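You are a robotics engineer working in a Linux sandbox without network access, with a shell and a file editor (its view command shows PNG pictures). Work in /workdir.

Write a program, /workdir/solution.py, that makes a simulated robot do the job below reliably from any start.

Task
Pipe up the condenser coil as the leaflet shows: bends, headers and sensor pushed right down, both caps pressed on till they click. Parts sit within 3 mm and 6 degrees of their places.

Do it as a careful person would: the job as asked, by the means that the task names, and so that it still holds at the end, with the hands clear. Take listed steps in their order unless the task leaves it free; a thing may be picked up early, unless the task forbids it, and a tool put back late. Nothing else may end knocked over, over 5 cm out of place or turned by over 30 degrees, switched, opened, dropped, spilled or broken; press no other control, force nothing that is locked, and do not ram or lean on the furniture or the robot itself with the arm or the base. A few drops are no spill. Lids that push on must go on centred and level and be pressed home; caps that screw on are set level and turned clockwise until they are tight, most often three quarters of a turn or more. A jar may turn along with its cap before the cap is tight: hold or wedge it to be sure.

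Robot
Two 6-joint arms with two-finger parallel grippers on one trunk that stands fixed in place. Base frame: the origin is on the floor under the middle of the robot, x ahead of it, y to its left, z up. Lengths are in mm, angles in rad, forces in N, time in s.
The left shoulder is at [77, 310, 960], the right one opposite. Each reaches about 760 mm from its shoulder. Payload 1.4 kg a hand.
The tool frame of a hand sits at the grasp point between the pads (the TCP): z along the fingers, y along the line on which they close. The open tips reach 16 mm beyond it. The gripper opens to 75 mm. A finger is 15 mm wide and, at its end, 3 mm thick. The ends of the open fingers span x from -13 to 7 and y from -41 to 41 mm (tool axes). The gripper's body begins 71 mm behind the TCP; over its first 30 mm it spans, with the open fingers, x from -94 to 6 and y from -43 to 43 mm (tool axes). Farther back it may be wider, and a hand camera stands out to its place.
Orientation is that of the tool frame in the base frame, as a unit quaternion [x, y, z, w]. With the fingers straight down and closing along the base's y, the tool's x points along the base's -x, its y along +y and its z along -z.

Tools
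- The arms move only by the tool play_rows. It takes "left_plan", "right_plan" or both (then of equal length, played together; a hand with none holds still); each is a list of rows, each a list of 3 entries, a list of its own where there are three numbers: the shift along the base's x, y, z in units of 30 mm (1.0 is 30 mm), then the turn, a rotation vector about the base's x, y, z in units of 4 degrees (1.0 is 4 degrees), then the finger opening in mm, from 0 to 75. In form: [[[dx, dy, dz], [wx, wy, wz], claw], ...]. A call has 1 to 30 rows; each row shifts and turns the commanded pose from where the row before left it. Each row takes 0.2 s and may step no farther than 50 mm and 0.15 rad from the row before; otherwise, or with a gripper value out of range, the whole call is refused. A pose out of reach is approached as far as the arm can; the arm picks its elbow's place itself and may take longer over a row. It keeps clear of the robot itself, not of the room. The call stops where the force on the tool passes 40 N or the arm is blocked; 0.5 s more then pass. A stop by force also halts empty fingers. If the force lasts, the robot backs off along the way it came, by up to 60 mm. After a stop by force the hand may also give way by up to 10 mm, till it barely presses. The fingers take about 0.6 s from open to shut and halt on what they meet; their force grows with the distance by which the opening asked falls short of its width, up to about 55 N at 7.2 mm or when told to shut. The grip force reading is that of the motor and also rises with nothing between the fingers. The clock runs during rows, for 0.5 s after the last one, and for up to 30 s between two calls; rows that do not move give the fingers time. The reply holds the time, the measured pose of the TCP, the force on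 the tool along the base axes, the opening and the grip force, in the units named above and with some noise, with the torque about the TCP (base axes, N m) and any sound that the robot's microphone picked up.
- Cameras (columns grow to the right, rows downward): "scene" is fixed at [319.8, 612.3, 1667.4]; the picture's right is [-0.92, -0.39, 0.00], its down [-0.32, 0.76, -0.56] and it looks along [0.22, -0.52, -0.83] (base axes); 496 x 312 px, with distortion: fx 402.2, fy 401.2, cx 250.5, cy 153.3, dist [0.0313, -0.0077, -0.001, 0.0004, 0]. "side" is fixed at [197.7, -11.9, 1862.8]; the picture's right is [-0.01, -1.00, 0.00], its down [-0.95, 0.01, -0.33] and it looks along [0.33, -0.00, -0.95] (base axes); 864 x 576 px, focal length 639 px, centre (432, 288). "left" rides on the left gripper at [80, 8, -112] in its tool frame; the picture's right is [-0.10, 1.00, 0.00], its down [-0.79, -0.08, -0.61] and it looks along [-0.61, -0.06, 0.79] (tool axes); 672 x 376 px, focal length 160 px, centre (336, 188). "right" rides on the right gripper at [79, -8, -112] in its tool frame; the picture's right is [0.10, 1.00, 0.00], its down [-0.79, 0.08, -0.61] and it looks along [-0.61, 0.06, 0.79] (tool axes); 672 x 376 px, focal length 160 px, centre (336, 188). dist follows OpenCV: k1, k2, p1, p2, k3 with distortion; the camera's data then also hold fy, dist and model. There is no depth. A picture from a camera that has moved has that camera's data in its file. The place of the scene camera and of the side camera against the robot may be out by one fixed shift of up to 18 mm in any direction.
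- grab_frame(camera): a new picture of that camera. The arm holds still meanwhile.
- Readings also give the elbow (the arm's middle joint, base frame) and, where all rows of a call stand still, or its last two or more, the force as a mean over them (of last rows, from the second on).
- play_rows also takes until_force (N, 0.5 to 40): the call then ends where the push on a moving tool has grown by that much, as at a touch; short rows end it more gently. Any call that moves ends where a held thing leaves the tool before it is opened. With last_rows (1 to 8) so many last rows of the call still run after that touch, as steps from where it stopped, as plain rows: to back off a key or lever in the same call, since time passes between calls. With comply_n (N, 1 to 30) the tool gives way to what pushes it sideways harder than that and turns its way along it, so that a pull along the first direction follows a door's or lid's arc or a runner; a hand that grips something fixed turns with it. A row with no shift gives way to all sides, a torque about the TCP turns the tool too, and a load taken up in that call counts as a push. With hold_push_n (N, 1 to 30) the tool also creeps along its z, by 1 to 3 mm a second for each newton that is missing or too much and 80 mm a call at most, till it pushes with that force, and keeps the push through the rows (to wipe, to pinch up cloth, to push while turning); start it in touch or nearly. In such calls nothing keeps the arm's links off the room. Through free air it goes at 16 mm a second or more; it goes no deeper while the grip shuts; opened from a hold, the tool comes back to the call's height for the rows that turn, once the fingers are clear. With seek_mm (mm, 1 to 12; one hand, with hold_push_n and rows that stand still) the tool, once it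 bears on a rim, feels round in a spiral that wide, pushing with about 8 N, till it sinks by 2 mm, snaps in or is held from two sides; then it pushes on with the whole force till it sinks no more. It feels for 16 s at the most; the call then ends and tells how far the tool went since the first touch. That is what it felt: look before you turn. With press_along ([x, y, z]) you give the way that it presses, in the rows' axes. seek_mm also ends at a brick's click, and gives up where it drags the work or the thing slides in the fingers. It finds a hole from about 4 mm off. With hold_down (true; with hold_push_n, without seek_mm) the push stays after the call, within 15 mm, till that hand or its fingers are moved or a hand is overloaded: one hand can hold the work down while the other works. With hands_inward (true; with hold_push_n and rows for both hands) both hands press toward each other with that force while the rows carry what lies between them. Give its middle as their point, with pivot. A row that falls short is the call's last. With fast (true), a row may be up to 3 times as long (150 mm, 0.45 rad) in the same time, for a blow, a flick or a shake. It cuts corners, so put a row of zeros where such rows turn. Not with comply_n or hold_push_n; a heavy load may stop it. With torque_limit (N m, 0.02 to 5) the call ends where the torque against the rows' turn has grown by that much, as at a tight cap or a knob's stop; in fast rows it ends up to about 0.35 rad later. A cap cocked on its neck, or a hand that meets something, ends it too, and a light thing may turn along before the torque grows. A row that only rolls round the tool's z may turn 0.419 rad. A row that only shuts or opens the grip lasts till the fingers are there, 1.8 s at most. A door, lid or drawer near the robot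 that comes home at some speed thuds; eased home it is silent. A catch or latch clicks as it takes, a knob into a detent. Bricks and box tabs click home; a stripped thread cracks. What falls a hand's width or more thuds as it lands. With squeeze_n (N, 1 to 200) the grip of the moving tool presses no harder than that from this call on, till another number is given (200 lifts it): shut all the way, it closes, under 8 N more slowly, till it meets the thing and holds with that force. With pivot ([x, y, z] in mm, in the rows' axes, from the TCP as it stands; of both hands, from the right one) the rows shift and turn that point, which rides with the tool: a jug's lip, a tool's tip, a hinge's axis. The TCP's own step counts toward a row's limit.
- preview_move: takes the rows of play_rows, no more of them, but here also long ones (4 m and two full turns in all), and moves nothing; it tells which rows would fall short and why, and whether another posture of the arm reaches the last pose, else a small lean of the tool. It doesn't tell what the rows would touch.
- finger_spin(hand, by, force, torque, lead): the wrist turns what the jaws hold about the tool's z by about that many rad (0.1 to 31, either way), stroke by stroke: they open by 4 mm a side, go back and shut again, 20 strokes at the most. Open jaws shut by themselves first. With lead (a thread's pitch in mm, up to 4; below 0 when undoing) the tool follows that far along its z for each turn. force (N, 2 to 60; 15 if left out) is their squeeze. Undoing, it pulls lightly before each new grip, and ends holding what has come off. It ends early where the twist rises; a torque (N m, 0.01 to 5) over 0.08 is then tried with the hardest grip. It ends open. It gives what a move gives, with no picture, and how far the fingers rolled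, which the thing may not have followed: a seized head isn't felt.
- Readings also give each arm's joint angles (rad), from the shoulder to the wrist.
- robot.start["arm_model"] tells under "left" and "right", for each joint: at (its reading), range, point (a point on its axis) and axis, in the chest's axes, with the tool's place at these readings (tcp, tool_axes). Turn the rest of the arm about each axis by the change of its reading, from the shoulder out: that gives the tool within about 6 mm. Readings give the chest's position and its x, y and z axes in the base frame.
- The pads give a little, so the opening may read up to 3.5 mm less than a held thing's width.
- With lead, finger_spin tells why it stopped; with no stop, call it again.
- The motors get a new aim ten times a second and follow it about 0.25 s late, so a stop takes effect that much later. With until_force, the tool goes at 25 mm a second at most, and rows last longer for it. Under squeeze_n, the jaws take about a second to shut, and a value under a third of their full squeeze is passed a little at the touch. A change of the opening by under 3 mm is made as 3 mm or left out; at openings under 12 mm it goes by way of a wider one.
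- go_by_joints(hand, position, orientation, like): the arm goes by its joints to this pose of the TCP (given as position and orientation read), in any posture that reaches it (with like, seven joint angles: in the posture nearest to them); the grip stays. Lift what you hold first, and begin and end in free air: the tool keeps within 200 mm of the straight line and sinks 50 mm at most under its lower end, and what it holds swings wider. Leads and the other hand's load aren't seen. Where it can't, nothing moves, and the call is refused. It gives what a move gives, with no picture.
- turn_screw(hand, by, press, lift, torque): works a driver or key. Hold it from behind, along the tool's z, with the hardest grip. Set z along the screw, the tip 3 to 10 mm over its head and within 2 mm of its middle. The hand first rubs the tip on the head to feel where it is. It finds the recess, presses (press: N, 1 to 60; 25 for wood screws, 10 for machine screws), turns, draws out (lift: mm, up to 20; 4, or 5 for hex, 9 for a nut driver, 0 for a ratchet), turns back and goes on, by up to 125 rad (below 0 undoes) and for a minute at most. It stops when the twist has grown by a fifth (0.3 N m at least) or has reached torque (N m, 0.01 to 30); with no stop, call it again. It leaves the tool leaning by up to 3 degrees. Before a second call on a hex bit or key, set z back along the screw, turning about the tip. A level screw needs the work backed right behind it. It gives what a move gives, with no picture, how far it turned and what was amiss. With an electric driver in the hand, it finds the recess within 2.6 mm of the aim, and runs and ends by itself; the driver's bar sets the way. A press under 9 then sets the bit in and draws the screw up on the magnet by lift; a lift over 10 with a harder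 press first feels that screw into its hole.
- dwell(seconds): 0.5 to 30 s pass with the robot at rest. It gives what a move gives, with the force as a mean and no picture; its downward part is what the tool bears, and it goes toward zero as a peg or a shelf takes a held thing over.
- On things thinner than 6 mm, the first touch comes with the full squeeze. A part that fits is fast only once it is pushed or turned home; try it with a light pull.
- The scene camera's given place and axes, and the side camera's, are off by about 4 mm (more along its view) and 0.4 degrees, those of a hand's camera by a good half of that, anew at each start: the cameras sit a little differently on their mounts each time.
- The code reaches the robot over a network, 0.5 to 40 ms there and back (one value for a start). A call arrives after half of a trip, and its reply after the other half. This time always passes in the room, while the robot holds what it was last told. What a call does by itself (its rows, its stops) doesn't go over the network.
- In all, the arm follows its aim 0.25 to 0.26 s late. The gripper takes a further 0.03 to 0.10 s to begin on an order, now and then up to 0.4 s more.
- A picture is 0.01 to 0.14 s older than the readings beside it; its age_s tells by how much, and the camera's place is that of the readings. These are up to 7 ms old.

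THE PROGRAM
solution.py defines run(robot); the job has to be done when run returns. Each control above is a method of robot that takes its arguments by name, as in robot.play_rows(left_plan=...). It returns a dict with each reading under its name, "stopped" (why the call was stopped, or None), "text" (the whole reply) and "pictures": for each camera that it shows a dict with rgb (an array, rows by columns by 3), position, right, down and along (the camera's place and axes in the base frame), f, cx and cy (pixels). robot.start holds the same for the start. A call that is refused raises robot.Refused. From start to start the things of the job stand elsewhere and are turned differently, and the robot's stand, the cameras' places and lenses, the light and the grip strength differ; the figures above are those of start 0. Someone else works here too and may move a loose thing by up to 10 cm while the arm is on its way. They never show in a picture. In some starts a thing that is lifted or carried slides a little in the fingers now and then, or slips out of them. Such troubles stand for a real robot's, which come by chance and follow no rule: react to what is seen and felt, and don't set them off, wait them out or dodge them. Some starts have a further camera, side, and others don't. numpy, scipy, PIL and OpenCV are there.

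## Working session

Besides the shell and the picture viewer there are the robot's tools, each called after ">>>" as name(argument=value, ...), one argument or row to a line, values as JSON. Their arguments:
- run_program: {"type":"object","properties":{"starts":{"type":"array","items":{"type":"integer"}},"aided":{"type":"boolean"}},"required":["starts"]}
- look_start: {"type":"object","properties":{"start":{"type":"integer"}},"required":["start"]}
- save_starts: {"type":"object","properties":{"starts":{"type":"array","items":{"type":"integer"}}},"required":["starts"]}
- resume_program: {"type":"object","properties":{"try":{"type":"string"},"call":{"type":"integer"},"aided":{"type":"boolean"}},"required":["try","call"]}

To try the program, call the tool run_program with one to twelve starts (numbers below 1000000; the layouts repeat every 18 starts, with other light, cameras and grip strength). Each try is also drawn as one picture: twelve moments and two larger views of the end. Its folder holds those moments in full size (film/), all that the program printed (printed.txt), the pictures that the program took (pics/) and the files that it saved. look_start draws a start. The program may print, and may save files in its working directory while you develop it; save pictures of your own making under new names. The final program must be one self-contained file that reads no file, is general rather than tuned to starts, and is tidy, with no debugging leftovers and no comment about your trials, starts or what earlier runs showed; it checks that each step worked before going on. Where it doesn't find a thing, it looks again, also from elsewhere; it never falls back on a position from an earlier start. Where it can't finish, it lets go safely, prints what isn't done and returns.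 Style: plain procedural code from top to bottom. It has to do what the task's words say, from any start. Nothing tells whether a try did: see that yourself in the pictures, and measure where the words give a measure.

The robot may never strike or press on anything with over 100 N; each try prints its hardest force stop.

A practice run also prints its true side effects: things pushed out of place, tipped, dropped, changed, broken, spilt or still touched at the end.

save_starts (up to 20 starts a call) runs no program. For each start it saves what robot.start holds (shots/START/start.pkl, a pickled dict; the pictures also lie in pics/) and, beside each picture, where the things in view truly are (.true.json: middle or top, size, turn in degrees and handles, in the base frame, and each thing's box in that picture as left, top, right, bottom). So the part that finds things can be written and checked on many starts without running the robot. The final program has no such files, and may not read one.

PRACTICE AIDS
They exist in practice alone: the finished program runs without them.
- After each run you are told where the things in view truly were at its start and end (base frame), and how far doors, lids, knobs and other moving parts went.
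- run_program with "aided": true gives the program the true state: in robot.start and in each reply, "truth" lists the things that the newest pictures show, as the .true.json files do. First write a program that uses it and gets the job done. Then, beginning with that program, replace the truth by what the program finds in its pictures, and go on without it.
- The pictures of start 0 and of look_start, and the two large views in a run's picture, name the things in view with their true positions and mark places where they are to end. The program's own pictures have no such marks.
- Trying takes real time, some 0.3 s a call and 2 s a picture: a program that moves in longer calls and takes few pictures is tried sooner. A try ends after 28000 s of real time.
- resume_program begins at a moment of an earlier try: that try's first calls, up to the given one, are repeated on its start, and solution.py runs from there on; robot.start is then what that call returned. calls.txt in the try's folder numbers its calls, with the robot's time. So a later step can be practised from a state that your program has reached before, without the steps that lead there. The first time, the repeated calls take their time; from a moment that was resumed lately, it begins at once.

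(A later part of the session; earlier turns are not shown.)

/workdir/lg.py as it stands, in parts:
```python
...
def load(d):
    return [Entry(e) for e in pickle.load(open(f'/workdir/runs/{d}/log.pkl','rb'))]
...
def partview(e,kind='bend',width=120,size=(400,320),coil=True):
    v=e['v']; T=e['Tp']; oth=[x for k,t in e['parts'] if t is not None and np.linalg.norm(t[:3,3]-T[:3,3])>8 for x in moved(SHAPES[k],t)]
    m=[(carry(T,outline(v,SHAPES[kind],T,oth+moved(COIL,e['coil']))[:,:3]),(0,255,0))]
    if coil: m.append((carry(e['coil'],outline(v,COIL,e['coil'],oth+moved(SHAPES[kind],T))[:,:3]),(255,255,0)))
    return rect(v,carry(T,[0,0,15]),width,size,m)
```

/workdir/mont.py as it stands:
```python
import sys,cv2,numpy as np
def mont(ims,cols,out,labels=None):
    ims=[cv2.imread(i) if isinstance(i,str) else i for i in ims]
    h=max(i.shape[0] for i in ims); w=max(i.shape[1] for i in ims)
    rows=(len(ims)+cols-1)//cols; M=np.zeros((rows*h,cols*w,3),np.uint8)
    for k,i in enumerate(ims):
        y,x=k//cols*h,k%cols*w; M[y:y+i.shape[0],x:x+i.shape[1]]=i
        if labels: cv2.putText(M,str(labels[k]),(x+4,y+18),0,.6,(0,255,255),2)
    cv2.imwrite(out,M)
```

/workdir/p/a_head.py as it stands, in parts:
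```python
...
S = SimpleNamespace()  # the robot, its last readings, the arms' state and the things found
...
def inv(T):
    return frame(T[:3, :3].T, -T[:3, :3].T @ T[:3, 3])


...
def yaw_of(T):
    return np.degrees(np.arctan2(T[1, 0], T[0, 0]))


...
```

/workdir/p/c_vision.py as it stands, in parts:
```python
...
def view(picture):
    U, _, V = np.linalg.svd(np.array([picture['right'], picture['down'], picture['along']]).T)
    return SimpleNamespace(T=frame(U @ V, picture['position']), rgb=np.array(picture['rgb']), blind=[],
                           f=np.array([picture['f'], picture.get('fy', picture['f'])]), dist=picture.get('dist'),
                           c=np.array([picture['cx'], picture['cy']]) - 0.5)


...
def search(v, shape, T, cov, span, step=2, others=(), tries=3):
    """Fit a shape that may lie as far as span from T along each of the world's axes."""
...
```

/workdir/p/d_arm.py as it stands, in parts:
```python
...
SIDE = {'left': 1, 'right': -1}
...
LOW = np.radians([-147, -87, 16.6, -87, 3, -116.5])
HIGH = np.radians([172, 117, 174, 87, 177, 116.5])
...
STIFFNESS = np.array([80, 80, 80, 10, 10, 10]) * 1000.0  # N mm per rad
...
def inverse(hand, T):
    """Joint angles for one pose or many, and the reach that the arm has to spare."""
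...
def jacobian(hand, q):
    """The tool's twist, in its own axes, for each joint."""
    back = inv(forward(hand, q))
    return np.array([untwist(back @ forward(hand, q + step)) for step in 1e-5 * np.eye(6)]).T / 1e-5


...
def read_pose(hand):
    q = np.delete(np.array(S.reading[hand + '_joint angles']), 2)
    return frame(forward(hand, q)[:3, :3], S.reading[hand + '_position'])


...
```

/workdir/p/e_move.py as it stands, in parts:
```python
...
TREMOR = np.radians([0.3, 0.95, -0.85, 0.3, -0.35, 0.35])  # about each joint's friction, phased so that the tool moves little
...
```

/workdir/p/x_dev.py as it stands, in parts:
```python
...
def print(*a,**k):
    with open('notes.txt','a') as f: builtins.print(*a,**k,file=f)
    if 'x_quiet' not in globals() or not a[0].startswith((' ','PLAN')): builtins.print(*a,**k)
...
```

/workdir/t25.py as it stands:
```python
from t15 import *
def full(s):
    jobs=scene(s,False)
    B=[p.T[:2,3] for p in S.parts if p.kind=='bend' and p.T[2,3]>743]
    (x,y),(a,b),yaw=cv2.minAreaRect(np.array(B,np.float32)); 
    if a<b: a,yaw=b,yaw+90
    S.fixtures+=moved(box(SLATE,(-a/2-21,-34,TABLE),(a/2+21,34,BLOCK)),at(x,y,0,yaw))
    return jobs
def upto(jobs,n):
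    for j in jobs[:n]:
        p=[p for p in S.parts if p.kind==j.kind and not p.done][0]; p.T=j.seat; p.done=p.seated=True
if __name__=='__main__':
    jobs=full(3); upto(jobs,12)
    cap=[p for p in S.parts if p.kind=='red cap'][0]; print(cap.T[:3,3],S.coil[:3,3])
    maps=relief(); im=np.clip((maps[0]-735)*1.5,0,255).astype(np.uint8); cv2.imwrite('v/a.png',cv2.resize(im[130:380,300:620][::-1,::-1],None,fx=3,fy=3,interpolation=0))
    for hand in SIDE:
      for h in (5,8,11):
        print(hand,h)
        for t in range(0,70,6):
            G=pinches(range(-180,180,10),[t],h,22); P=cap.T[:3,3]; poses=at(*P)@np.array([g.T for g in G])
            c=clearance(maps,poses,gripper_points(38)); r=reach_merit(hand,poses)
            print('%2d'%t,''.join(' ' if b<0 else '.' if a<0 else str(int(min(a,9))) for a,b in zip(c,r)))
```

```bash
cd /workdir; cat t46.py; cat t47.py; cat t17.py; cat lg.py; ls runs/034_start238 runs/034_start238/film
```

```text
from lg import *
ims=[];names=[]
for a in sys.argv[1:]:
    d,t0,t1,tags=a.split(':'); 
    for e in [e for e in load(d) if float(t0)<=e['time']<=float(t1) and e['tag'] in tags.split(',')][:6]:
        ims.append(partview(e,e['kind'],260 if 'header' in e['kind'] else 140,(300,240),False)); names.append('%s %s %.0f'%(d[-3:],e['tag'],e['time']))
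mont(ims,6,'v/a.png',names)
from lg import *
import json,os
d='/workdir/runs/'+sys.argv[1]+'/pics/'; hand=sys.argv[2]
def cam(n):
    j=json.load(open(d+n)); U,_,V=np.linalg.svd(np.array([j['right'],j['down'],j['along']]).T); return frame(U@V,j['position'])
import builtins
s=pickle.load(open('/workdir/shots/%s/start.pkl'%sys.argv[3],'rb')); S.reading=s
mount=inv(read_pose(hand))@view(s['pictures'][hand]).T
for n in sorted(os.listdir(d),key=lambda n:int(n.split('_')[0])):
    if n.endswith(hand+'.json') and int(sys.argv[4])<=int(n.split('_')[0])<=int(sys.argv[5]):
        T=cam(n)@inv(mount); q,m=inverse(hand,T)
        builtins.print(n,T[:3,3].round(),'tilt %.0f'%(180-lean_of(T)),np.degrees(q).round(),'%.0f'%m)
builtins.print(np.degrees(LOW),np.degrees(HIGH))
from t25 import *
import lg
lg.print=lambda *a,**k: builtins.print(*a,**k)
print=builtins.print; FARS={0:'blue cap',3:'blue cap',5:'red cap blue cap',7:'red cap',12:'blue cap',14:'red cap blue cap'}
for s in map(int,sys.argv[1:]):
    jobs=full(s); S.reading['time']=0
    print('==',s,S.coil[:2,3]); t0=time.time()
    for j in jobs:
      for k in range(3):
        parts=[p for p in S.parts if p.kind==j.kind and not p.done]; t=time.time()
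        o=None if j.on and j.kind in FARS.get(s,'') else choose(parts,j)
        if not o: j.kind in FARS.get(s,'') or print('NO PLAN',j.kind); parts[0].T=j.seat; parts[0].done=parts[0].seated=True; break
        pts=gripper_points(o.grasp.opening)
        T=o.part.T@o.grasp.T; target=o.targets[fitness(o.hand,np.array(o.targets)@o.grasp.T,relief([o.part]),pts).argmax()]; U=target@o.grasp.T
        m=margin(o.hand,np.array([T,U])); g=clearance(relief(taking=[o.part]),np.array([T,U]),pts)
        if k or not o.direct or m.min()<10 or g.min()<2 or in_sight(relief(taking=[o.part]),T[None],PAD)[0]<.6 or ('header' in j.kind and o.grasp.flaw>10): print(k,'%.0fs'%(time.time()-t),round(o.grasp.flaw),end=' '); say_plan(o)
        o.part.T=target; o.part.done=o.part.seated=o.direct; j.set_down=not o.direct
        if o.direct: break
    print('   %.0fs'%(time.time()-t0))
import glob,sys
for f in sorted(glob.glob('/workdir/p/[a-w]_*.py')): exec(compile(open(f).read(),f,'exec'))
exec(open('/workdir/p/x_dev.py').read())
from mont import mont
class Entry(dict):
    def __getitem__(e,k):
        if k=='rgb':
            r=dict.__getitem__(e,'rgb'); return cv2.imdecode(r,1)[...,::-1].copy() if r.ndim<3 else r
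        if k=='v': return SimpleNamespace(T=e['T'],rgb=e['rgb'],f=e['f'],c=e['c'],dist=e['dist'],blind=e['blind'])
        return dict.__getitem__(e,k)
def load(d):
    return [Entry(e) for e in pickle.load(open(f'/workdir/runs/{d}/log.pkl','rb'))]
def rect(v,target,width=120,size=(400,320),marks=()):
    T=v.T; z=np.array(target,float)-T[:3,3]; f=size[0]*np.linalg.norm(z)/width; z/=np.linalg.norm(z); x=np.cross(z,(0,0,1)); x/=np.linalg.norm(x); y=np.cross(z,x)
    a,b=np.meshgrid(np.arange(size[0])-size[0]/2+.5,np.arange(size[1])-size[1]/2+.5)
    D=(a[...,None]*x+b[...,None]*y+f*z)@T[:3,:3]
    im=cv2.remap(np.ascontiguousarray(v.rgb[...,::-1],np.float32),pixels(v,D).astype(np.float32),None,cv2.INTER_CUBIC).clip(0,255).astype(np.uint8)
    for P,col in marks:
        P=P-T[:3,3]
        for p in P:
            if p@z>10: cv2.circle(im,(int(p@x/(p@z)*f+size[0]/2),int(p@y/(p@z)*f+size[1]/2)),1 if size[1]>500 else 0,col,-1)
    return im
def partview(e,kind='bend',width=120,size=(400,320),coil=True):
    v=e['v']; T=e['Tp']; oth=[x for k,t in e['parts'] if t is not None and np.linalg.norm(t[:3,3]-T[:3,3])>8 for x in moved(SHAPES[k],t)]
    m=[(carry(T,outline(v,SHAPES[kind],T,oth+moved(COIL,e['coil']))[:,:3]),(0,255,0))]
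    if coil: m.append((carry(e['coil'],outline(v,COIL,e['coil'],oth+moved(SHAPES[kind],T))[:,:3]),(255,255,0)))
    return rect(v,carry(T,[0,0,15]),width,size,m)
runs/034_start238:
calls.txt
film
film.png
log.pkl
notes.txt
pics
printed.txt
solution.py

runs/034_start238/film:
00_0s.png
01_57s.png
02_130s.png
03_290s.png
04_461s.png
05_717s.png
06_937s.png
07_1126s.png
08_1358s.png
09_1657s.png
10_1947s.png
11_2336s.png
```

```bash
cd /workdir; grep -n -E ' 12(8|9)[0-9]\.| 14(6|7)[0-9]\.' runs/034_start238/calls.txt | cut -c1-260; head -3 runs/034_start238/calls.txt; python3 t46.py 034_start238:1280:1300:pre 034_start238:1455:1480:pre 034_start238:1635:1670:pre
```

```text
462:462 1280.8 s play_rows
463:463 1280.8 s grab_frame
464:464 1289.5 s play_rows
465:465 1289.5 s grab_frame
466:466 1295.6 s play_rows
467:467 1295.6 s grab_frame
468:468 1298.7 s play_rows
537:537 1468.4 s play_rows
538:538 1468.5 s grab_frame
539:539 1474.6 s play_rows
540:540 1474.6 s grab_frame
541:541 1477.6 s play_rows
1 3.8 s play_rows
2 5.6 s play_rows
3 8.8 s play_rows
```

View /workdir/runs/034_start238/film.png

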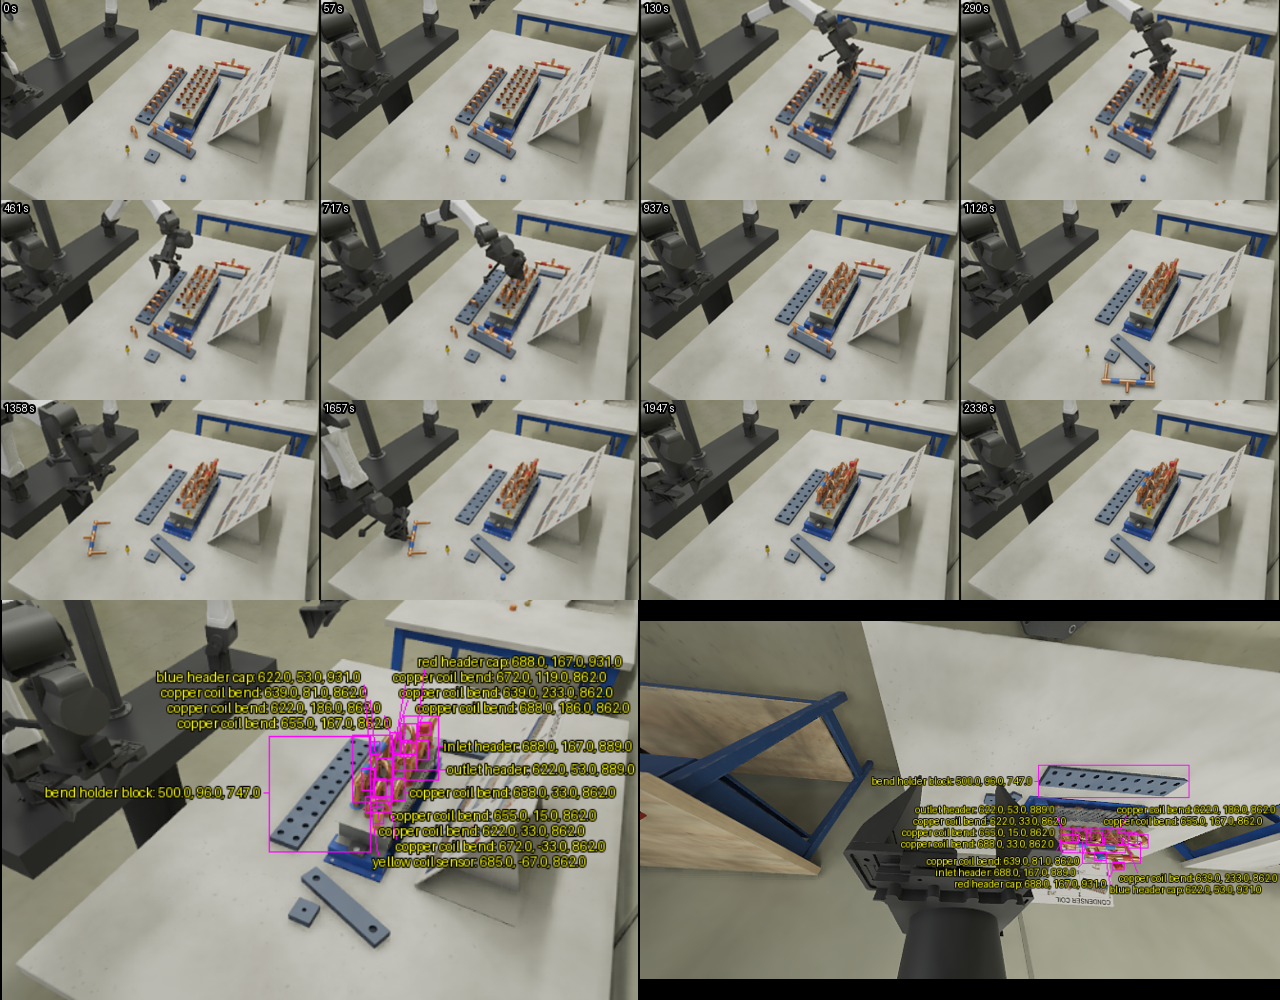

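```bash
cd /workdir; cat > t50.py <<'E'
from lg import *
import builtins
L=load(sys.argv[1]); seen={}
for e in L:
    for a in e['truth'] or []:
        if 'holder' in a['name']:
            key=(a['name'],tuple(np.round(np.array(a['centre'])/4)),round(a.get('turn_deg',a.get('yaw_deg',0)) or 0))
            if key not in seen: seen[key]=1; builtins.print(e['time'],a['name'],a['centre'],{k:v for k,v in a.items() if k not in('name','centre','box','size')})
E
python3 t50.py 034_start238; sed -n 355,385p runs/034_start238/calls.txt; ls runs/034_start238/pics | sed -n 1,5p
```

```text
8.8 bend holder block [501.0, 96.0, 747.0] {'yaw': -90.0, 'tilt': 0, 'foot_top_z': [740.0, 755.0]}
26.1 header holder block [740.0, 392.0, 747.0] {'yaw': -84.0, 'tilt': 0, 'foot_top_z': [740.0, 755.0]}
52.3 sensor holder block [620.0, -245.0, 747.0] {'yaw': -90.0, 'tilt': 0, 'foot_top_z': [740.0, 755.0]}
838.3 header holder block [656.0, -160.0, 747.0] {'yaw': -98.0, 'tilt': 0, 'foot_top_z': [740.0, 755.0]}
1096.0 header holder block [728.0, 390.0, 747.0] {'yaw': -85.0, 'tilt': 0, 'foot_top_z': [740.0, 755.0]}
1217.5 header holder block [678.0, -198.0, 747.0] {'yaw': -112.0, 'tilt': 0, 'foot_top_z': [740.0, 755.0]}
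1454.6 header holder block [677.0, -198.0, 747.0] {'yaw': -112.0, 'tilt': 0, 'foot_top_z': [740.0, 755.0]}
355 1024.6 s grab_frame
356 1029.5 s play_rows
357 1033.7 s play_rows
358 1033.8 s grab_frame
359 1039.9 s play_rows
360 1040.0 s grab_frame
361 1045.2 s play_rows
362 1045.2 s grab_frame
363 1046.4 s play_rows
364 1052.3 s play_rows
365 1054.7 s play_rows
366 1061.0 s play_rows
367 1062.3 s play_rows
368 1066.2 s play_rows
369 1066.2 s grab_frame
370 1068.1 s play_rows
371 1068.1 s grab_frame
372 1071.0 s play_rows
373 1071.1 s grab_frame
374 1075.9 s play_rows
375 1079.0 s play_rows
376 1079.0 s grab_frame
377 1082.9 s play_rows
378 1082.9 s grab_frame
379 1088.9 s play_rows
380 1088.9 s grab_frame
381 1092.4 s play_rows
382 1092.5 s grab_frame
383 1096.0 s play_rows
384 1096.0 s grab_frame
385 1098.5 s play_rows
000_left.json
000_left.png
000_right.json
000_right.png
000_scene.json
```

```bash
cd /workdir; cat > t51.py <<'E'
from lg import *
import builtins,os
s=pickle.load(open('/workdir/shots/4/start.pkl','rb')); S.reading=s
mount={h:inv(read_pose(h))@view(s['pictures'][h]).T for h in SIDE}
out=[]
for d in sys.argv[1:]:
    for e in load(d):
        if e['tag'] not in('pre','held'): continue
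        best=None
        for h in SIDE:
            T=e['T']@inv(mount[h]); q,m=inverse(h,T)
            ok=(q>LOW-.1).all() and (q<HIGH+.1).all() and m>-25
            if ok and (best is None or (T[1,3]*SIDE[h]>0)): best=h,q,T
        if not best: continue
        h,q,T=best
        w=np.linalg.solve(jacobian(h,q).T,STIFFNESS*TREMOR)
        out.append((np.linalg.norm(w[:3]),d[-3:],e['time'],e['tag'],h,T[:3,3].round(),np.degrees(q).round(),(T[:3,:3]@w[:3]).round()))
for o in sorted(out,key=lambda o:-o[0])[:25]: builtins.print('%.0f'%o[0],*o[1:])
builtins.print(np.percentile([o[0] for o in out],[10,50,90,99]))
for o in out:
    if o[1]=='238' and 1280<o[2]<1300: builtins.print('%.0f'%o[0],*o[1:])
E
python3 t51.py 034_start238 034_start237 034_start249 034_start248
```

```text
6409741407018 238 2192.0 held left [614.  49. 942.] [ 33.  70.  14.  65. 136.  62.] [ 4.59e+12 -3.90e+12  2.20e+12]
1886913981508 238 972.3 pre left [735. 406. 825.] [-20.  92.  14.  14.  30. -25.] [ 1.74e+12  7.37e+11 -5.67e+10]
1608809701158 238 2157.4 held left [612.  50. 965.] [ 33.  67.  14.  68. 136.  62.] [ 1.13e+12 -9.68e+11  6.14e+11]
937066702338 238 2165.3 held left [611.  49. 959.] [ 33.  68.  14.  68. 135.  62.] [ 6.60e+11 -5.65e+11  3.51e+11]
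845549756624 249 1530.5 held left [618.  27. 963.] [ 35.  68.  14.  67. 137.  62.] [-5.80e+11  5.33e+11 -3.08e+11]
705377591119 238 1743.1 held left [615.  43. 981.] [ 34.  66.  14.  67. 137.  60.] [-4.84e+11  4.29e+11 -2.82e+11]
472193143834 238 1828.3 held left [683. 175. 997.] [ 13.  64.  14.  54. 100.   9.] [-4.11e+11  1.04e+11 -2.08e+11]
429544466422 238 1752.8 held left [615.  52. 955.] [ 33.  69.  14.  64. 138.  60.] [-3.03e+11  2.63e+11 -1.54e+11]
392265803248 249 1545.3 held left [619.  28. 942.] [ 35.  71.  14.  64. 137.  61.] [ 2.74e+11 -2.49e+11  1.29e+11]
274067557020 238 879.5 pre left [736. 401. 885.] [-19.  84.  14.  26.  33. -28.] [2.50e+11 1.07e+11 3.05e+10]
272886873528 238 2149.3 held left [611.  47. 964.] [ 33.  67.  14.  68. 136.  62.] [-1.91e+11  1.65e+11 -1.04e+11]
264990340674 238 2136.9 held left [612.  48. 969.] [ 33.  67.  14.  68. 136.  62.] [-1.85e+11  1.59e+11 -1.03e+11]
254160067623 248 1689.0 held left [606.  31. 943.] [ 36.  70.  14.  72. 139.  70.] [ 1.71e+11 -1.67e+11  8.59e+10]
232846423709 238 952.2 pre left [739. 403. 901.] [-20.  84.  14.  18.  31. -23.] [-2.14e+11 -8.92e+10 -2.42e+10]
221767291847 238 2177.3 held left [612.  48. 963.] [ 33.  68.  14.  68. 136.  62.] [-1.56e+11  1.34e+11 -8.40e+10]
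158093916020 238 2131.6 held right [617.  43. 987.] [32. 66. 14. 49. 91.  1.] [1.23e+11 7.64e+10 6.43e+10]
157012014871 238 1757.4 held left [615.  50. 950.] [ 33.  69.  14.  65. 138.  61.] [ 1.11e+11 -9.67e+10  5.49e+10]
152116287240 249 282.8 held left [682.  24. 920.] [ 28.  75.  14.  39. 114.  18.] [ 1.27e+11 -7.37e+10  3.94e+10]
117927064009 249 1526.0 held left [617.  29. 972.] [ 35.  67.  14.  68. 137.  62.] [-8.02e+10  7.38e+10 -4.49e+10]
258 238 962.7 pre left [734. 406. 851.] [-20.  87.  17.  15.  30. -25.] [238. 101.   3.]
91 238 187.9 held left [681.  40. 923.] [ 27.  70.  23.  36. 112.  16.] [ 77. -43.  22.]
75 249 708.0 held left [666. 102. 929.] [ 27.  68.  25.  44. 136.  38.] [ 61. -40.  19.]
70 238 1771.8 held left [618.  51. 929.] [ 33.  66.  26.  56. 138.  60.] [ 51. -45.  20.]
64 238 684.5 held left [665. 117. 913.] [ 25.  68.  27.  45. 133.  38.] [ 53. -32.  15.]
64 238 566.3 held left [635. 239. 937.] [  4.  60.  27.  62.  76. -21.] [59. -3. 23.]
[1.01e+01 1.85e+01 3.28e+01 4.68e+11]
10 238 1289.5 pre right [ 344. -289.  821.] [ -9.  -2. 156.  -9.  63. -31.] [10. -0. -4.]
11 238 1295.6 pre right [ 346. -289.  787.] [ -9.   9. 158. -24.  63. -31.] [ 9.  0. -6.]
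```

```bash
cd /workdir; awk '/PLAN 202s/,/PLAN 988s/' runs/034_start237/notes.txt | cut -c1-200
```

```text
PLAN 202s VIA bend right 100 [ 490. -183.  747.] lean 0 tilt 0 cant 0 12.7 28.7 margin [24. 47.] gap [ 6. 12.] sight 1.0
    found 0.9 163 [-1.8  -0.37 -0.71  0.   -0.02 -0.36]
    settle [-1.65 -0.21 -3.59]
    settle [0.11 0.18 3.34]
    found 0.89 179 [ 0.08 -0.44 -0.86 -0.05 -0.    0.06]
    settle [ 0.23 -0.1   0.7 ]
    found 0.83 181 [ 0.07  1.36 -1.18 -0.05 -0.04  0.1 ]
    aside [0.49 1.6  2.41]
    settle [-0.13 -0.76 -2.  ]
    found 0.8 193 [ 0.27 -0.97  0.08 -0.03 -0.04  0.06]
    aside [-0.5  -0.4  -1.72]
    grip 11.2 12.7
    lifted [ 0.19 -0.38 -0.24]
    held True [-0.01  0.15 -0.25] 0.57 122 [ 0.23  0.09  0.34 -1.27 -0.18  1.12] 11.2
    slid 0.59 128 False [-0.1   0.22  1.2 ] [-1.36 -0.69  1.69]
    rest 270.78 [ 370. -240.  740.] 0.0
    held True [-0.23 -0.15 -0.02] 0.73 157 [ 0.39  0.3   0.21 -1.23 -0.31  2.06] 11.2
    settle [-0.21 -0.51  0.66]
    held True [-0.31  0.12 -0.05] 0.64 138 [ 0.41  0.04  0.21 -1.26 -0.34  1.14] 11.2
    slid 0.65 144 False [-0.01  0.21  0.73] [-1.22 -0.65  1.22]
    stood [-1.94  1.78 -0.95] [ 0.53 -0.31]
PLAN 263s  bend right 86 [ 368. -238.  740.] lean 0 tilt 54 cant 0 50.8 66.8 margin [24. 28.] gap [6. 2.] sight 1.0
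    found 0.98 282 [ 1.33 -0.66  0.75 -0.04 -0.03 -0.39]
    settle [-0.22  0.14 -0.21]
    found 0.88 198 [-1.02  0.33 -0.45 -0.03  0.   -0.05]
    settle [0.47 0.64 1.2 ]
    found 0.85 170 [-0.51  0.37 -0.32 -0.03  0.02 -0.03]
    aside [ 2.21 -1.5   0.86]
    settle [-0.77 -0.01 -1.6 ]
    found 0.86 169 [-0.79  0.05 -0.24  0.01  0.04 -0.  ]
    aside [-1.21 -0.72  0.44]
    grip 49.3 50.8
    lifted [-0.79 -0.38 -0.02]
    held True [-0.07  0.3   0.07] 0.91 199 [ 0.52  0.07 -0.15  0.09 -0.11 -0.3 ] 49.3
    aim [-1.5  -0.53]
    settle [-1.96 -0.12 -8.54]
    settle [1.36 0.37 3.38]
    held True [-0.14 -0.52  0.24] 0.91 197 [ 0.47  0.07 -0.07  0.22 -0.02 -0.1 ] 49.3
    hover [ 1.56 -0.4  13.03] [0.  0.1] 1.65
    settle [ 0.1  -0.8   1.16]
    held True [-0.14 -0.75  0.27] 0.92 195 [ 0.49  0.12 -0.15  0.04 -0.02 -0.03] 49.3
    hover [-0.02 -1.12  1.8 ] [-0.23 -0.03] 1.13
    sunk [ 0.71 -0.79  9.55] [-0.36 -0.16]
    sunk [ 0.36 -0.46  6.91] [-0.76 -0.36]
    wiggled [ 0.61 -1.07  7.69] [-0.84 -0.71]
    lifted [0.6  0.69 2.73]
    held True [ 0.12 -0.17  0.15] 0.93 200 [ 0.58  0.09  0.25  0.07 -0.15  0.12] 49.3
    aim [ 0.49 -0.42]
    settle [-0.66 -0.19 -3.43]
    held True [-0.02  0.17 -0.18] 0.93 197 [ 0.58 -0.01  0.21 -0.27 -0.3  -0.35] 49.3
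    hover [-1.11 -0.02  6.63] [-0.16  0.04] 1.24
    settle [1.75 0.71 5.91]
    settle [1.   0.59 3.3 ]
    settle [ 0.21 -1.5   0.59]
    held True [0.35 0.65 0.05] 0.9 198 [ 0.58  0.12  0.18 -0.25 -0.48 -0.08] 49.3
    hover [-0.21 -0.71  0.59] [ 0.11 -0.08] 0.76
    sunk [ 2.35  1.26 10.73] [-0.63 -0.36]
    sunk [ 5.28  0.98 10.39] [-1.72 -0.44]
    wiggled [-1.02  0.31  6.09] [-0.86 -0.67]
    held True [-0.46 -0.03 -0.02] 0.93 165 [ 0.59  0.    0.72  0.1  -0.15 -0.03] 49.3
    centred [ 2.86 -0.29 12.49] [-0.61  0.22] 2.92
    lifted [1.63 0.62 5.73]
    held True [ 0.03  0.71 -0.2 ] 0.9 188 [ 0.76  0.05  0.67 -0.21 -1.   -0.38] 49.3
    aim [-3.5  -0.65]
    settle [ 0.55  0.31 -1.35]
    held True [-0.12  0.03  0.11] 0.91 190 [ 0.74 -0.    0.71 -0.29 -0.88 -0.6 ] 49.3
    hover [ 0.46 -0.35  8.3 ] [-0.16  0.23] 0.62
    settle [1.49 0.37 5.17]
    settle [-0.64 -0.81  1.  ]
    held True [-0.2   0.23  0.04] 0.89 187 [ 0.77 -0.02  0.7  -0.26 -0.95 -0.5 ] 49.3
    hover [-1.07 -0.39  1.95] [ 0.21 -0.06] 1.18
    sunk [-0.64 -0.1  10.02] [-0.92 -0.32]
    sunk [-0.6   0.46  8.02] [-1.   -0.37]
    wiggled [-0.82 -0.15  7.46] [-0.8  -0.42]
    held True [-0.51 -0.76  0.16] 0.94 164 [ 0.61 -0.13  1.38 -0.06 -0.22 -0.13] 49.3
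    centred [ 1.23 -0.55 12.21] [-0.49  0.52] 1.43
    lifted [-0.11  0.88  1.21]
    held True [-0.08 -0.57  0.39] 0.9 186 [ 0.82 -0.08  1.34 -0.3  -1.23 -0.66] 49.3
    aim [-1.5  -0.52]
    settle [ 0.69 -0.45  1.  ]
    held True [-0.39  0.05 -0.02] 0.89 182 [ 0.78 -0.12  1.36 -0.19 -0.93 -0.7 ] 49.3
    hover [ 0.05  0.39 11.31] [0.17 0.61] 0.4
    settle [-2.03  0.19 -1.41]
    settle [-1.51 -0.98 -4.02]
    settle [-0.57  0.32  1.01]
    held True [-0.03 -0.21 -0.14] 0.88 185 [ 0.84 -0.01  1.31 -0.55 -1.18 -0.67] 49.3
    hover [-1.05  0.3   1.65] [-0.28 -0.3 ] 1.11
    sunk [-0.22 -0.63 10.57] [-0.6  -0.32]
    sunk [-0.55  1.06  9.77] [-1.1  -0.05]
    wiggled [-0.8  -0.92  7.61] [-0.41 -0.39]
    lifted [0.09 0.89 2.59]
    held True [-1.28 -0.27 -0.46] 0.9 187 [ 0.94 -0.08  1.69 -0.37 -1.41 -0.63] 49.3
    aim [ 1.98 -0.29]
    settle [0.44 0.88 1.81]
    held True [ 0.03 -0.43  0.12] 0.88 183 [ 0.87 -0.09  1.75 -0.41 -1.23 -0.59] 49.3
    hover [-0.63  1.15 10.1 ] [-0.17  0.24] 1.35
    settle [-0.56 -0.88 -1.81]
    held True [ 0.11 -0.58  0.1 ] 0.9 189 [ 0.84  0.01  1.71 -0.72 -1.27 -0.56] 49.3
    hover [-0.5  -0.96 -0.97] [-0.17  0.15] 1.12
    sunk [ 3.54  1.08 11.17] [-0.88 -0.22]
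    sunk [ 8.64  0.23 11.54] [-2.23 -0.59]
    wiggled [-0.64 -1.21  6.78] [-0.87 -0.52]
    held True [-0.32 -0.18 -0.04] 0.91 163 [ 0.7  -0.02  2.52 -0.46 -0.58 -0.06] 49.3
    centred [ 3.92 -1.3  12.66] [-0.87  0.86] 4.17
    lifted [ 0.08 -0.72 -1.35]
    held True [ 0.29 -0.96  0.23] 0.87 180 [ 0.86  0.06  2.52 -0.71 -1.26 -0.54] 49.3
    aim [-4.99 -0.75]
    settle [-0.33  0.13  1.14]
    held True [ 0.04  0.32 -0.01] 0.89 184 [ 0.88  0.02  2.51 -0.58 -1.16 -0.56] 49.3
    hover [-0.9   1.45 11.33] [0.24 0.25] 1.72
    settle [2.86 0.01 4.05]
    settle [-1.82  0.29 -5.88]
    settle [0.53 0.05 2.61]
    held True [-0.23  0.47  0.07] 0.87 180 [ 0.9   0.03  2.51 -0.72 -1.38 -0.46] 49.3
    hover [0.2  0.23 3.52] [-0.33 -0.27] 0.37
    sunk [-1.72  0.23 11.47] [-1.07 -0.17]
    sunk [-0.16  0.91  9.15] [-1.8  -0.72]
    wiggled [-0.14 -0.14  7.55] [-0.83 -0.52]
    lifted [-0.42 -0.36 -1.3 ]
    held True [-0.55  0.08 -0.3 ] 0.89 184 [ 0.82  0.08  2.75 -0.73 -1.16 -0.55] 49.3
    aim [-0.51 -0.46]
    settle [-1.69 -0.67 -3.01]
    held True [0.74 0.11 0.16] 0.88 185 [ 0.73  0.22  2.72 -1.04 -1.03 -0.54] 49.3
    hover [-2.32 -0.72  5.49] [0.23 0.58] 2.44
    settle [ 0.81 -0.12  0.18]
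    held True [-0.05 -0.86  0.39] 0.87 185 [ 0.73  0.24  2.75 -0.92 -0.91 -0.56] 49.3
    hover [ 1.09 -0.92  1.62] [0.01 0.13] 1.45
    sunk [ 0.83  0.3  10.9 ] [-0.65 -0.18]
    sunk [ 6.07 -0.1  11.51] [-2.21 -0.38]
    wiggled [-0.96 -1.63  7.66] [-0.47 -0.18]
    lifted [1.07 1.68 3.  ]
    held True [-0.46 -1.08  0.15] 0.86 178 [ 0.81 -0.04  2.96 -0.65 -0.9  -0.58] 49.3
    aim [-2.5  -0.59]
    settle [ 0.16 -1.71 -2.93]
    held True [ 0.43  1.26 -0.27] 0.8 172 [ 0.6   0.04  2.99 -0.92 -0.37 -0.58] 49.3
    hover [-1.1   0.83  5.92] [0.07 0.89] 1.39
    settle [0.08 2.1  1.69]
    settle [-0.39  0.92 -0.27]
    held True [-0.11 -0.76  0.15] 0.83 177 [ 0.66  0.04  2.98 -1.01 -0.77 -0.52] 49.3
    hover [ 0.36 -1.31  0.84] [ 0.1  -0.27] 1.36
    sunk [-0.32  0.66 12.91] [-0.76 -0.36]
    sunk [ 4.31  0.82 11.88] [-2.07 -0.64]
    wiggled [-3.23 -1.61  8.72] [-0.01  0.06]
    lifted [ 0.49 -0.7   3.37]
bend: the part does not go home 687.1 []
    held True [ 0.55 -0.08  0.1 ] 0.8 163 [ 0.62 -0.17  3.01 -0.34 -0.01 -0.15] 49.3
    rest 167.28 [ 370. -240.  740.] 0.0
    held True [-0.32 -0.14  0.09] 0.71 135 [ 0.53 -0.08  2.9  -0.73  0.64 -0.14] 49.3
    slid 0.75 143 False [0.52 0.39 3.09] [-0.34  0.42 -0.09]
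    settle [ 1.13 -1.22  6.71]
    settle [-1.11  1.37 -0.34]
    held False [0. 0. 0.] 0.7 121 [ 0.62 -0.28  3.03 -0.41  0.02 -0.45] 49.3
    slid 0.73 127 False [0.69 0.3  3.23] [-0.14  0.17 -0.42]
    stood [-3.12 -0.94 -0.34] [0.61 0.43]
    survey [('bend', 1)] inl 0.46 0.72 out 0.59 0.84 ben 0.60 0.83 ben 0.59 0.85 ben 0.57 0.82 ben 0.57 0.81 ben 0.56 0.84 ben 0.56 0.80 ben 0.56 0.83 ben 0.54 0.79 red 0.90 0.76 blu 0.90 0.84 sen 0.7
    maybe bend 0.7 [ 408.78 -266.72  745.8 ]
    stray bend 0.8 947 [ 383.2  -249.58  746.8 ] [ 0.   -1.   -0.02] flat 0.77 913
PLAN 842s VIA bend right 110 [ 488. -141.  746.] lean 0 tilt 3 cant 0 12.7 28.7 margin [28. 47.] gap [ 6. 12.] sight 1.0
    found 0.89 149 [-0.52 -0.37 -0.43  0.03 -0.02 -0.4 ]
    settle [0.94 1.62 1.16]
    found 0.92 197 [ 0.04  0.94 -1.29 -0.01 -0.01  0.08]
    settle [ 0.09 -0.23 -0.91]
    found 0.82 188 [ 0.08 -0.52  0.53  0.01 -0.02 -0.07]
    aside [ 0.33 -0.14 -1.15]
    grip 10.8 12.7
    settle [-0.99 -0.25 -0.93]
    found 0.71 164 [-0.38  0.08 -0.46  0.03 -0.01 -0.06]
    aside [-0.47 -0.1   0.13]
    grip 10.8 12.7
    lifted [-0.32  0.05 -0.24]
    held True [-0.18 -0.2  -0.02] 0.66 119 [ 0.09 -0.    0.3   0.62  0.05 -0.79] 10.8
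    slid 0.67 124 False [-0.2  -0.07  0.84] [ 0.7  -0.23 -0.9 ]
    rest 269.49 [ 370. -360.  740.] 0.0
    held False [0. 0. 0.] 0.74 149 [ 0.35 -0.08  0.11 -0.46 -0.59  0.37] 10.8
    settle [-1.2   0.66 -0.23]
    held False [0. 0. 0.] 0.75 151 [ 0.39 -0.13  0.09 -0.52 -0.55  0.17] 10.8
    stood [-2.72 -0.57 -0.97] [0.74 0.36]
PLAN 898s  bend right 92 [ 368. -360.  740.] lean 0 tilt 55 cant 0 50.8 66.8 margin [26. 32.] gap [4. 2.] sight 1.0
    found 0.92 260 [-0.62 -0.65  0.29  0.02  0.   -0.11]
    settle [1.24 0.18 1.12]
    found 0.93 202 [-1.06 -0.13 -0.23  0.02  0.02  0.11]
    settle [ 1.13 -1.05 -0.12]
    found 0.84 142 [-0.36  0.04 -0.19 -0.01  0.03  0.01]
    aside [ 0.96  1.44 -0.08]
    grip 49.3 50.8
    lifted [-1.34  1.31 -0.59]
    held True [ 0.21 -0.03  0.12] 0.88 201 [-0.14 -0.2   0.28 -0.07  0.02  0.14] 49.3
    aim [-1.49 -0.53]
    settle [-0.37 -1.11 -2.43]
    held True [-0.09 -0.39  0.09] 0.89 203 [-0.08 -0.16  0.32 -0.02 -0.02  0.03] 49.3
    hover [-0.56 -1.52  7.59] [0.25 0.46] 1.64
    settle [-1.4   0.97 -1.65]
    settle [-0.3   0.02 -1.26]
    held True [ 0.26  0.55 -0.08] 0.89 204 [-0.1  -0.22  0.31 -0.03  0.11  0.09] 49.3
    hover [-1.14  0.95 -0.5 ] [ 0.17 -0.15] 1.52
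    sunk [0.06 0.08 7.81] [-0.58 -0.32]
    sunk [0.46 0.37 3.1 ] [-0.57 -0.32]
    held True [-0.09 -0.02 -0.02] 0.83 135 [-0.18  0.02  0.44 -0.12  0.12  0.05] 49.3
    centred [ 0.88 -0.26  4.39] [-0.33 -0.16] 0.98
    held True [-0.33 -0.41  0.  ] 0.86 139 [-0.11  0.1   0.45 -0.18  0.01 -0.02] 49.3
    pushed [ 0.85 -0.44  4.22] [-0.36  0.09]
    held True [-0.48 -0.71  0.21] 0.86 140 [-0.12  0.01  0.46 -0.06  0.05  0.04] 49.3
    pushed [ 0.91 -0.36  4.39] [-0.72  0.02]
    held True [-0.24 -0.39  0.08] 0.84 137 [-0.15  0.05  0.46 -0.16  0.16  0.09] 49.3
    pushed [ 0.99 -0.15  4.53] [-0.53 -0.12]
    seen bend 1 True 0.95 161 [-0.07 -0.19  0.95] [-0.44 -1.26]
PLAN 988s  bend left 71 [474.  68. 746.] lean 0 tilt 52 cant 0 50.8 66.8 margin [19. 28.] gap [4. 2.] sight 1.0
```

```bash
cd /workdir; cat > t52.py <<'E'
from lg import *
import builtins
d,t0,t1=sys.argv[1],float(sys.argv[2]),float(sys.argv[3])
ims=[];names=[]
for e in load(d):
    if t0<=e['time']<=t1 and e['tag']=='held':
        tr=[a for a in e['truth'] or [] if 'bend' in a['name'] and 'holder' not in a['name'] and a['centre'][2]>850 and a['centre'][2]!=862]
        builtins.print(e['time'],e['Tp'][:3,3].round(1),(e['Tp'][:3,3]-e['coil'][:3,3]).round(1),round(yaw_of(e['Tp'])-yaw_of(e['coil']),1),[(a['centre'],a['yaw'],a['tilt']) for a in tr])
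        if e['Tp'][2,3]<857: ims.append(partview(e,e['kind'],130,(400,320),True)); names.append('%.0f'%e['time'])
mont(ims[:6],3,'v/a.png',names)
E
python3 t52.py 034_start237 290 990
```

```text
297.1 [681.4 -87.5 887.7] [ 34.2 -69.4  34.2] 89.9 [([689.0, -69.0, 908.0], 89.0, 1)]
306.8 [680.6 -85.5 873.5] [ 33.5 -67.4  20. ] 90.1 [([688.0, -67.0, 894.0], 89.0, 0)]
311.2 [679.  -86.3 862.3] [ 31.9 -68.1   8.8] 89.9 [([686.0, -68.0, 883.0], 89.0, 0)]
343.6 [685.1 -85.8 906.7] [ 37.9 -67.7  53.2] 90.5 [([692.0, -68.0, 927.0], 89.0, 3)]
348.9 [679.9 -85.1 867.1] [ 32.8 -66.9  13.6] 89.6 [([687.0, -67.0, 888.0], 88.0, 1)]
361.5 [680.8 -85.7 861.1] [ 33.7 -67.6   7.6] 90.2 [([688.0, -68.0, 882.0], 89.0, 1)]
393.1 [683.4 -84.9 853.5] [ 36.3 -66.8  -0. ] 90.1 [([690.0, -67.0, 874.0], 88.0, 3)]
399.6 [680.7 -85.3 884.4] [ 33.5 -67.2  30.9] 90.0 [([688.0, -67.0, 905.0], 88.0, 2)]
404.9 [677.5 -85.6 868.8] [ 30.4 -67.5  15.3] 89.8 [([685.0, -67.0, 889.0], 88.0, 2)]
413.4 [676.  -85.7 862.5] [ 28.8 -67.5   9. ] 89.9 [([683.0, -68.0, 883.0], 88.0, 1)]
445.0 [681.8 -85.2 853.2] [ 34.6 -67.   -0.3] 90.3 [([688.0, -67.0, 874.0], 88.0, 5)]
451.7 [677.7 -84.8 879.7] [ 30.6 -66.7  26.2] 89.6 [([685.0, -67.0, 900.0], 87.0, 3)]
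457.1 [679.1 -84.7 871.8] [ 31.9 -66.6  18.3] 90.1 [([686.0, -66.0, 892.0], 88.0, 4)]
469.6 [678.  -84.8 862.2] [ 30.8 -66.7   8.6] 89.9 [([685.0, -67.0, 883.0], 88.0, 4)]
501.8 [684.6 -85.4 904.4] [ 37.5 -67.3  50.9] 90.3 [([691.0, -68.0, 925.0], 88.0, 5)]
507.1 [681.9 -83.7 870.6] [ 34.7 -65.6  17.1] 90.2 [([689.0, -66.0, 891.0], 88.0, 4)]
511.7 [682.  -85.9 859.5] [ 34.9 -67.7   6. ] 89.7 [([689.0, -68.0, 880.0], 87.0, 4)]
543.6 [684.5 -85.9 853.7] [ 37.3 -67.8   0.2] 90.2 [([691.0, -68.0, 874.0], 87.0, 5)]
550.2 [677.9 -87.  876.6] [ 30.7 -68.9  23.1] 89.5 [([685.0, -69.0, 898.0], 87.0, 3)]
555.6 [674.7 -83.9 871.8] [ 27.5 -65.8  18.3] 89.9 [([682.0, -66.0, 892.0], 87.0, 4)]
568.0 [675.8 -85.1 864. ] [ 28.6 -67.   10.5] 90.3 [([682.0, -67.0, 885.0], 88.0, 4)]
600.5 [682.  -88.9 896.7] [ 34.8 -70.8  43.2] 90.1 [([689.0, -71.0, 917.0], 87.0, 3)]
605.9 [677.7 -85.8 866. ] [ 30.6 -67.7  12.5] 90.0 [([685.0, -67.0, 887.0], 87.0, 2)]
610.0 [681.1 -86.  862.1] [ 34.  -67.9   8.6] 89.9 [([688.0, -68.0, 883.0], 87.0, 3)]
642.4 [684.4 -83.7 903.7] [ 37.3 -65.6  50.1] 90.1 [([691.0, -66.0, 924.0], 87.0, 7)]
647.8 [676.9 -84.4 866.4] [ 29.8 -66.2  12.9] 90.0 [([684.0, -66.0, 887.0], 87.0, 6)]
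655.8 [678.4 -86.5 861.3] [ 31.3 -68.4   7.8] 90.1 [([685.0, -68.0, 882.0], 87.0, 6)]
694.4 [677.  -85.4 910.9] [ 29.8 -67.3  57.4] 94.6 [([683.0, -67.0, 931.0], 93.0, 15)]
700.2 [ 373.2 -236.5  796.5] [-273.9 -218.4  -57. ] 60.0 []
710.9 [ 368.2 -238.4  752.2] [-279.  -220.3 -101.3] 59.7 []
874.1 [ 487.5 -141.6  774.7] [-159.6 -123.4  -78.9] 2.7 []
878.7 [ 369.8 -356.3  784.1] [-277.3 -338.1  -69.4] -58.0 []
884.8 [ 368.1 -359.2  751.8] [-279.1 -341.1 -101.7] -60.5 []
928.2 [681.9 -87.1 895.5] [ 34.7 -69.   42. ] -89.6 [([689.0, -69.0, 916.0], -90.0, 0)]
933.5 [678.5 -86.7 868.1] [ 31.3 -68.5  14.6] -90.2 [([686.0, -68.0, 889.0], -90.0, 1)]
942.0 [677.9 -84.2 860. ] [ 30.8 -66.1   6.5] -89.9 [([685.0, -66.0, 881.0], -90.0, 0)]
956.5 [681.4 -84.9 845.4] [ 34.3 -66.7  -8.1] -90.2 [([688.0, -67.0, 866.0], -90.0, 0)]
960.6 [681.4 -85.1 845.2] [ 34.2 -66.9  -8.3] -90.1 [([688.0, -67.0, 866.0], -90.0, 0)]
976.6 [681.5 -85.  845.4] [ 34.3 -66.8  -8.1] -90.2 [([688.0, -67.0, 866.0], -90.0, 0)]
980.8 [681.5 -84.8 845.5] [ 34.4 -66.6  -8. ] -90.2 [([688.0, -67.0, 866.0], -90.0, 0)]
```

View /workdir/v/a.png

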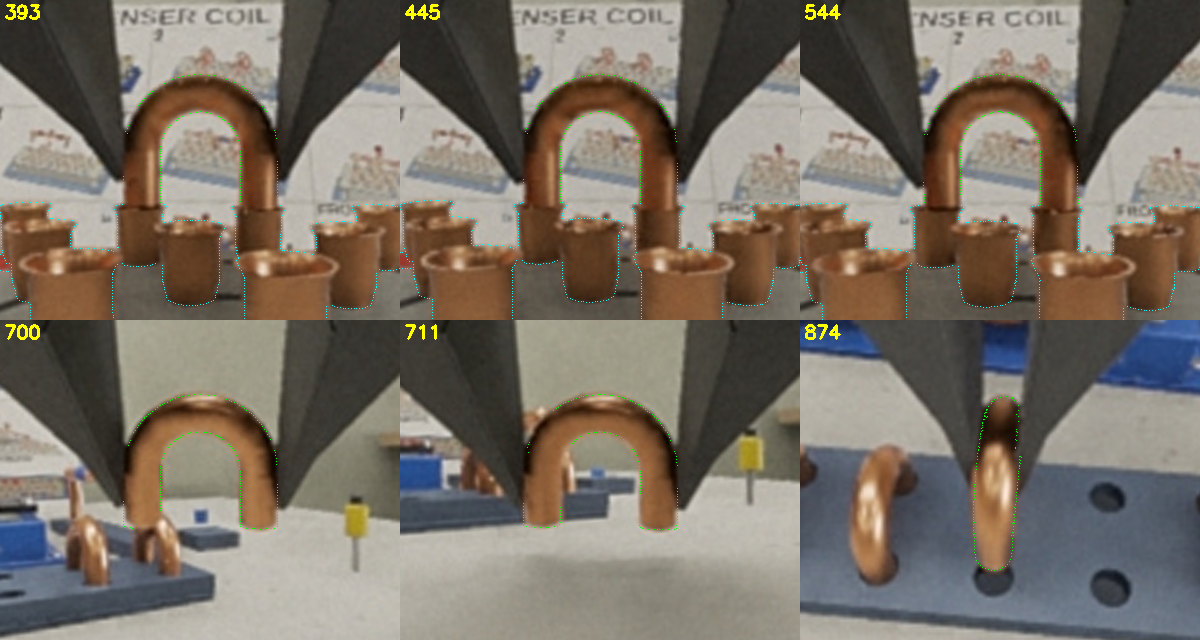

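```bash
cd /workdir; cat > t53.py <<'E'
import glob,re,collections,sys
st=collections.defaultdict(collections.Counter)
for f in sorted(sum([glob.glob('runs/%s_start*/notes.txt'%r) for r in sys.argv[1:]],[])):
    for blk in open(f).read().split('PLAN ')[1:]:
        head=blk.split('\n')[0]
        if 'VIA' in head: continue
        n=blk.count('    aim ')
        if not n: continue
        kind=re.search(r's +([a-z ]+?) (left|right)',head).group(1); w=re.search(r'cant -?\d+ ([\d.]+)',head).group(1); tilt=int(re.search(r'tilt (-?\d+)',head).group(1))
        key=kind+' '+w+(' steep' if kind=='bend' and tilt<46 else ' flat' if kind=='bend' else '')
        st[key][(n,'w' if 'wiggled' in blk and n==1 else '')]+=1
        if n>2: print(f[5:17],n,head[:90])
for k,c in sorted(st.items()): print(k,sorted(c.items()))
E
ls runs | cut -c1-3 | uniq -c | tail -12; python3 t53.py 027 028 029 034; cat t25.py
```

```text
      1 023
      2 024
      4 025
      6 026
     12 027
      3 028
      8 029
      1 030
      1 031
      1 032
      1 033
      8 034
027_start209 8 1134s  blue cap right 102 [ 726. -302.  740.] tilt 52 cant 0 18 margin [48. 25.] gap [4. 8
027_start211 3 3239s  sensor right 132 [ 573. -358.  739.] tilt 43 cant 0 16 margin [77. 27.] gap [8. 8.]
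034_start237 8 263s  bend right 86 [ 368. -238.  740.] lean 0 tilt 54 cant 0 50.8 66.8 margin [24. 28.] g
034_start241 3 595s  bend left 91 [502. -39. 747.] lean 0 tilt 39 cant 0 12.7 28.7 margin [45. 34.] gap [
034_start241 3 1456s  sensor right 108 [ 557. -320.  741.] lean 0 tilt 49 cant 0 15.7 41.7 margin [58. 36
bend 12.7 flat [((1, ''), 33), ((1, 'w'), 4), ((2, ''), 2)]
bend 12.7 steep [((1, ''), 35), ((1, 'w'), 1), ((2, ''), 3), ((3, ''), 1)]
bend 50.8 flat [((1, ''), 61), ((1, 'w'), 6), ((2, ''), 4), ((8, ''), 1)]
bend 50.8 steep [((1, ''), 68), ((1, 'w'), 2)]
blue cap 18 [((1, ''), 20), ((1, 'w'), 2), ((2, ''), 1), ((8, ''), 1)]
inlet header 15.8 [((1, ''), 22), ((1, 'w'), 2)]
outlet header 12.7 [((1, ''), 19), ((1, 'w'), 5)]
red cap 21.3 [((1, ''), 14)]
red cap 22 [((1, ''), 6), ((1, 'w'), 1)]
sensor 15.7 [((1, ''), 11), ((1, 'w'), 3), ((2, ''), 1), ((3, ''), 1)]
sensor 16 [((1, ''), 4), ((1, 'w'), 1), ((2, ''), 1), ((3, ''), 1)]
from t15 import *
def full(s):
    jobs=scene(s,False)
    B=[p.T[:2,3] for p in S.parts if p.kind=='bend' and p.T[2,3]>743]
    (x,y),(a,b),yaw=cv2.minAreaRect(np.array(B,np.float32)); 
    if a<b: a,yaw=b,yaw+90
    S.fixtures+=moved(box(SLATE,(-a/2-21,-34,TABLE),(a/2+21,34,BLOCK)),at(x,y,0,yaw))
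    return jobs
def upto(jobs,n):
    for j in jobs[:n]:
        p=[p for p in S.parts if p.kind==j.kind and not p.done][0]; p.T=j.seat; p.done=p.seated=True
if __name__=='__main__':
    jobs=full(3); upto(jobs,12)
    cap=[p for p in S.parts if p.kind=='red cap'][0]; print(cap.T[:3,3],S.coil[:3,3])
    maps=relief(); im=np.clip((maps[0]-735)*1.5,0,255).astype(np.uint8); cv2.imwrite('v/a.png',cv2.resize(im[130:380,300:620][::-1,::-1],None,fx=3,fy=3,interpolation=0))
    for hand in SIDE:
      for h in (5,8,11):
        print(hand,h)
        for t in range(0,70,6):
            G=pinches(range(-180,180,10),[t],h,22); P=cap.T[:3,3]; poses=at(*P)@np.array([g.T for g in G])
            c=clearance(maps,poses,gripper_points(38)); r=reach_merit(hand,poses)
            print('%2d'%t,''.join(' ' if b<0 else '.' if a<0 else str(int(min(a,9))) for a,b in zip(c,r)))
```

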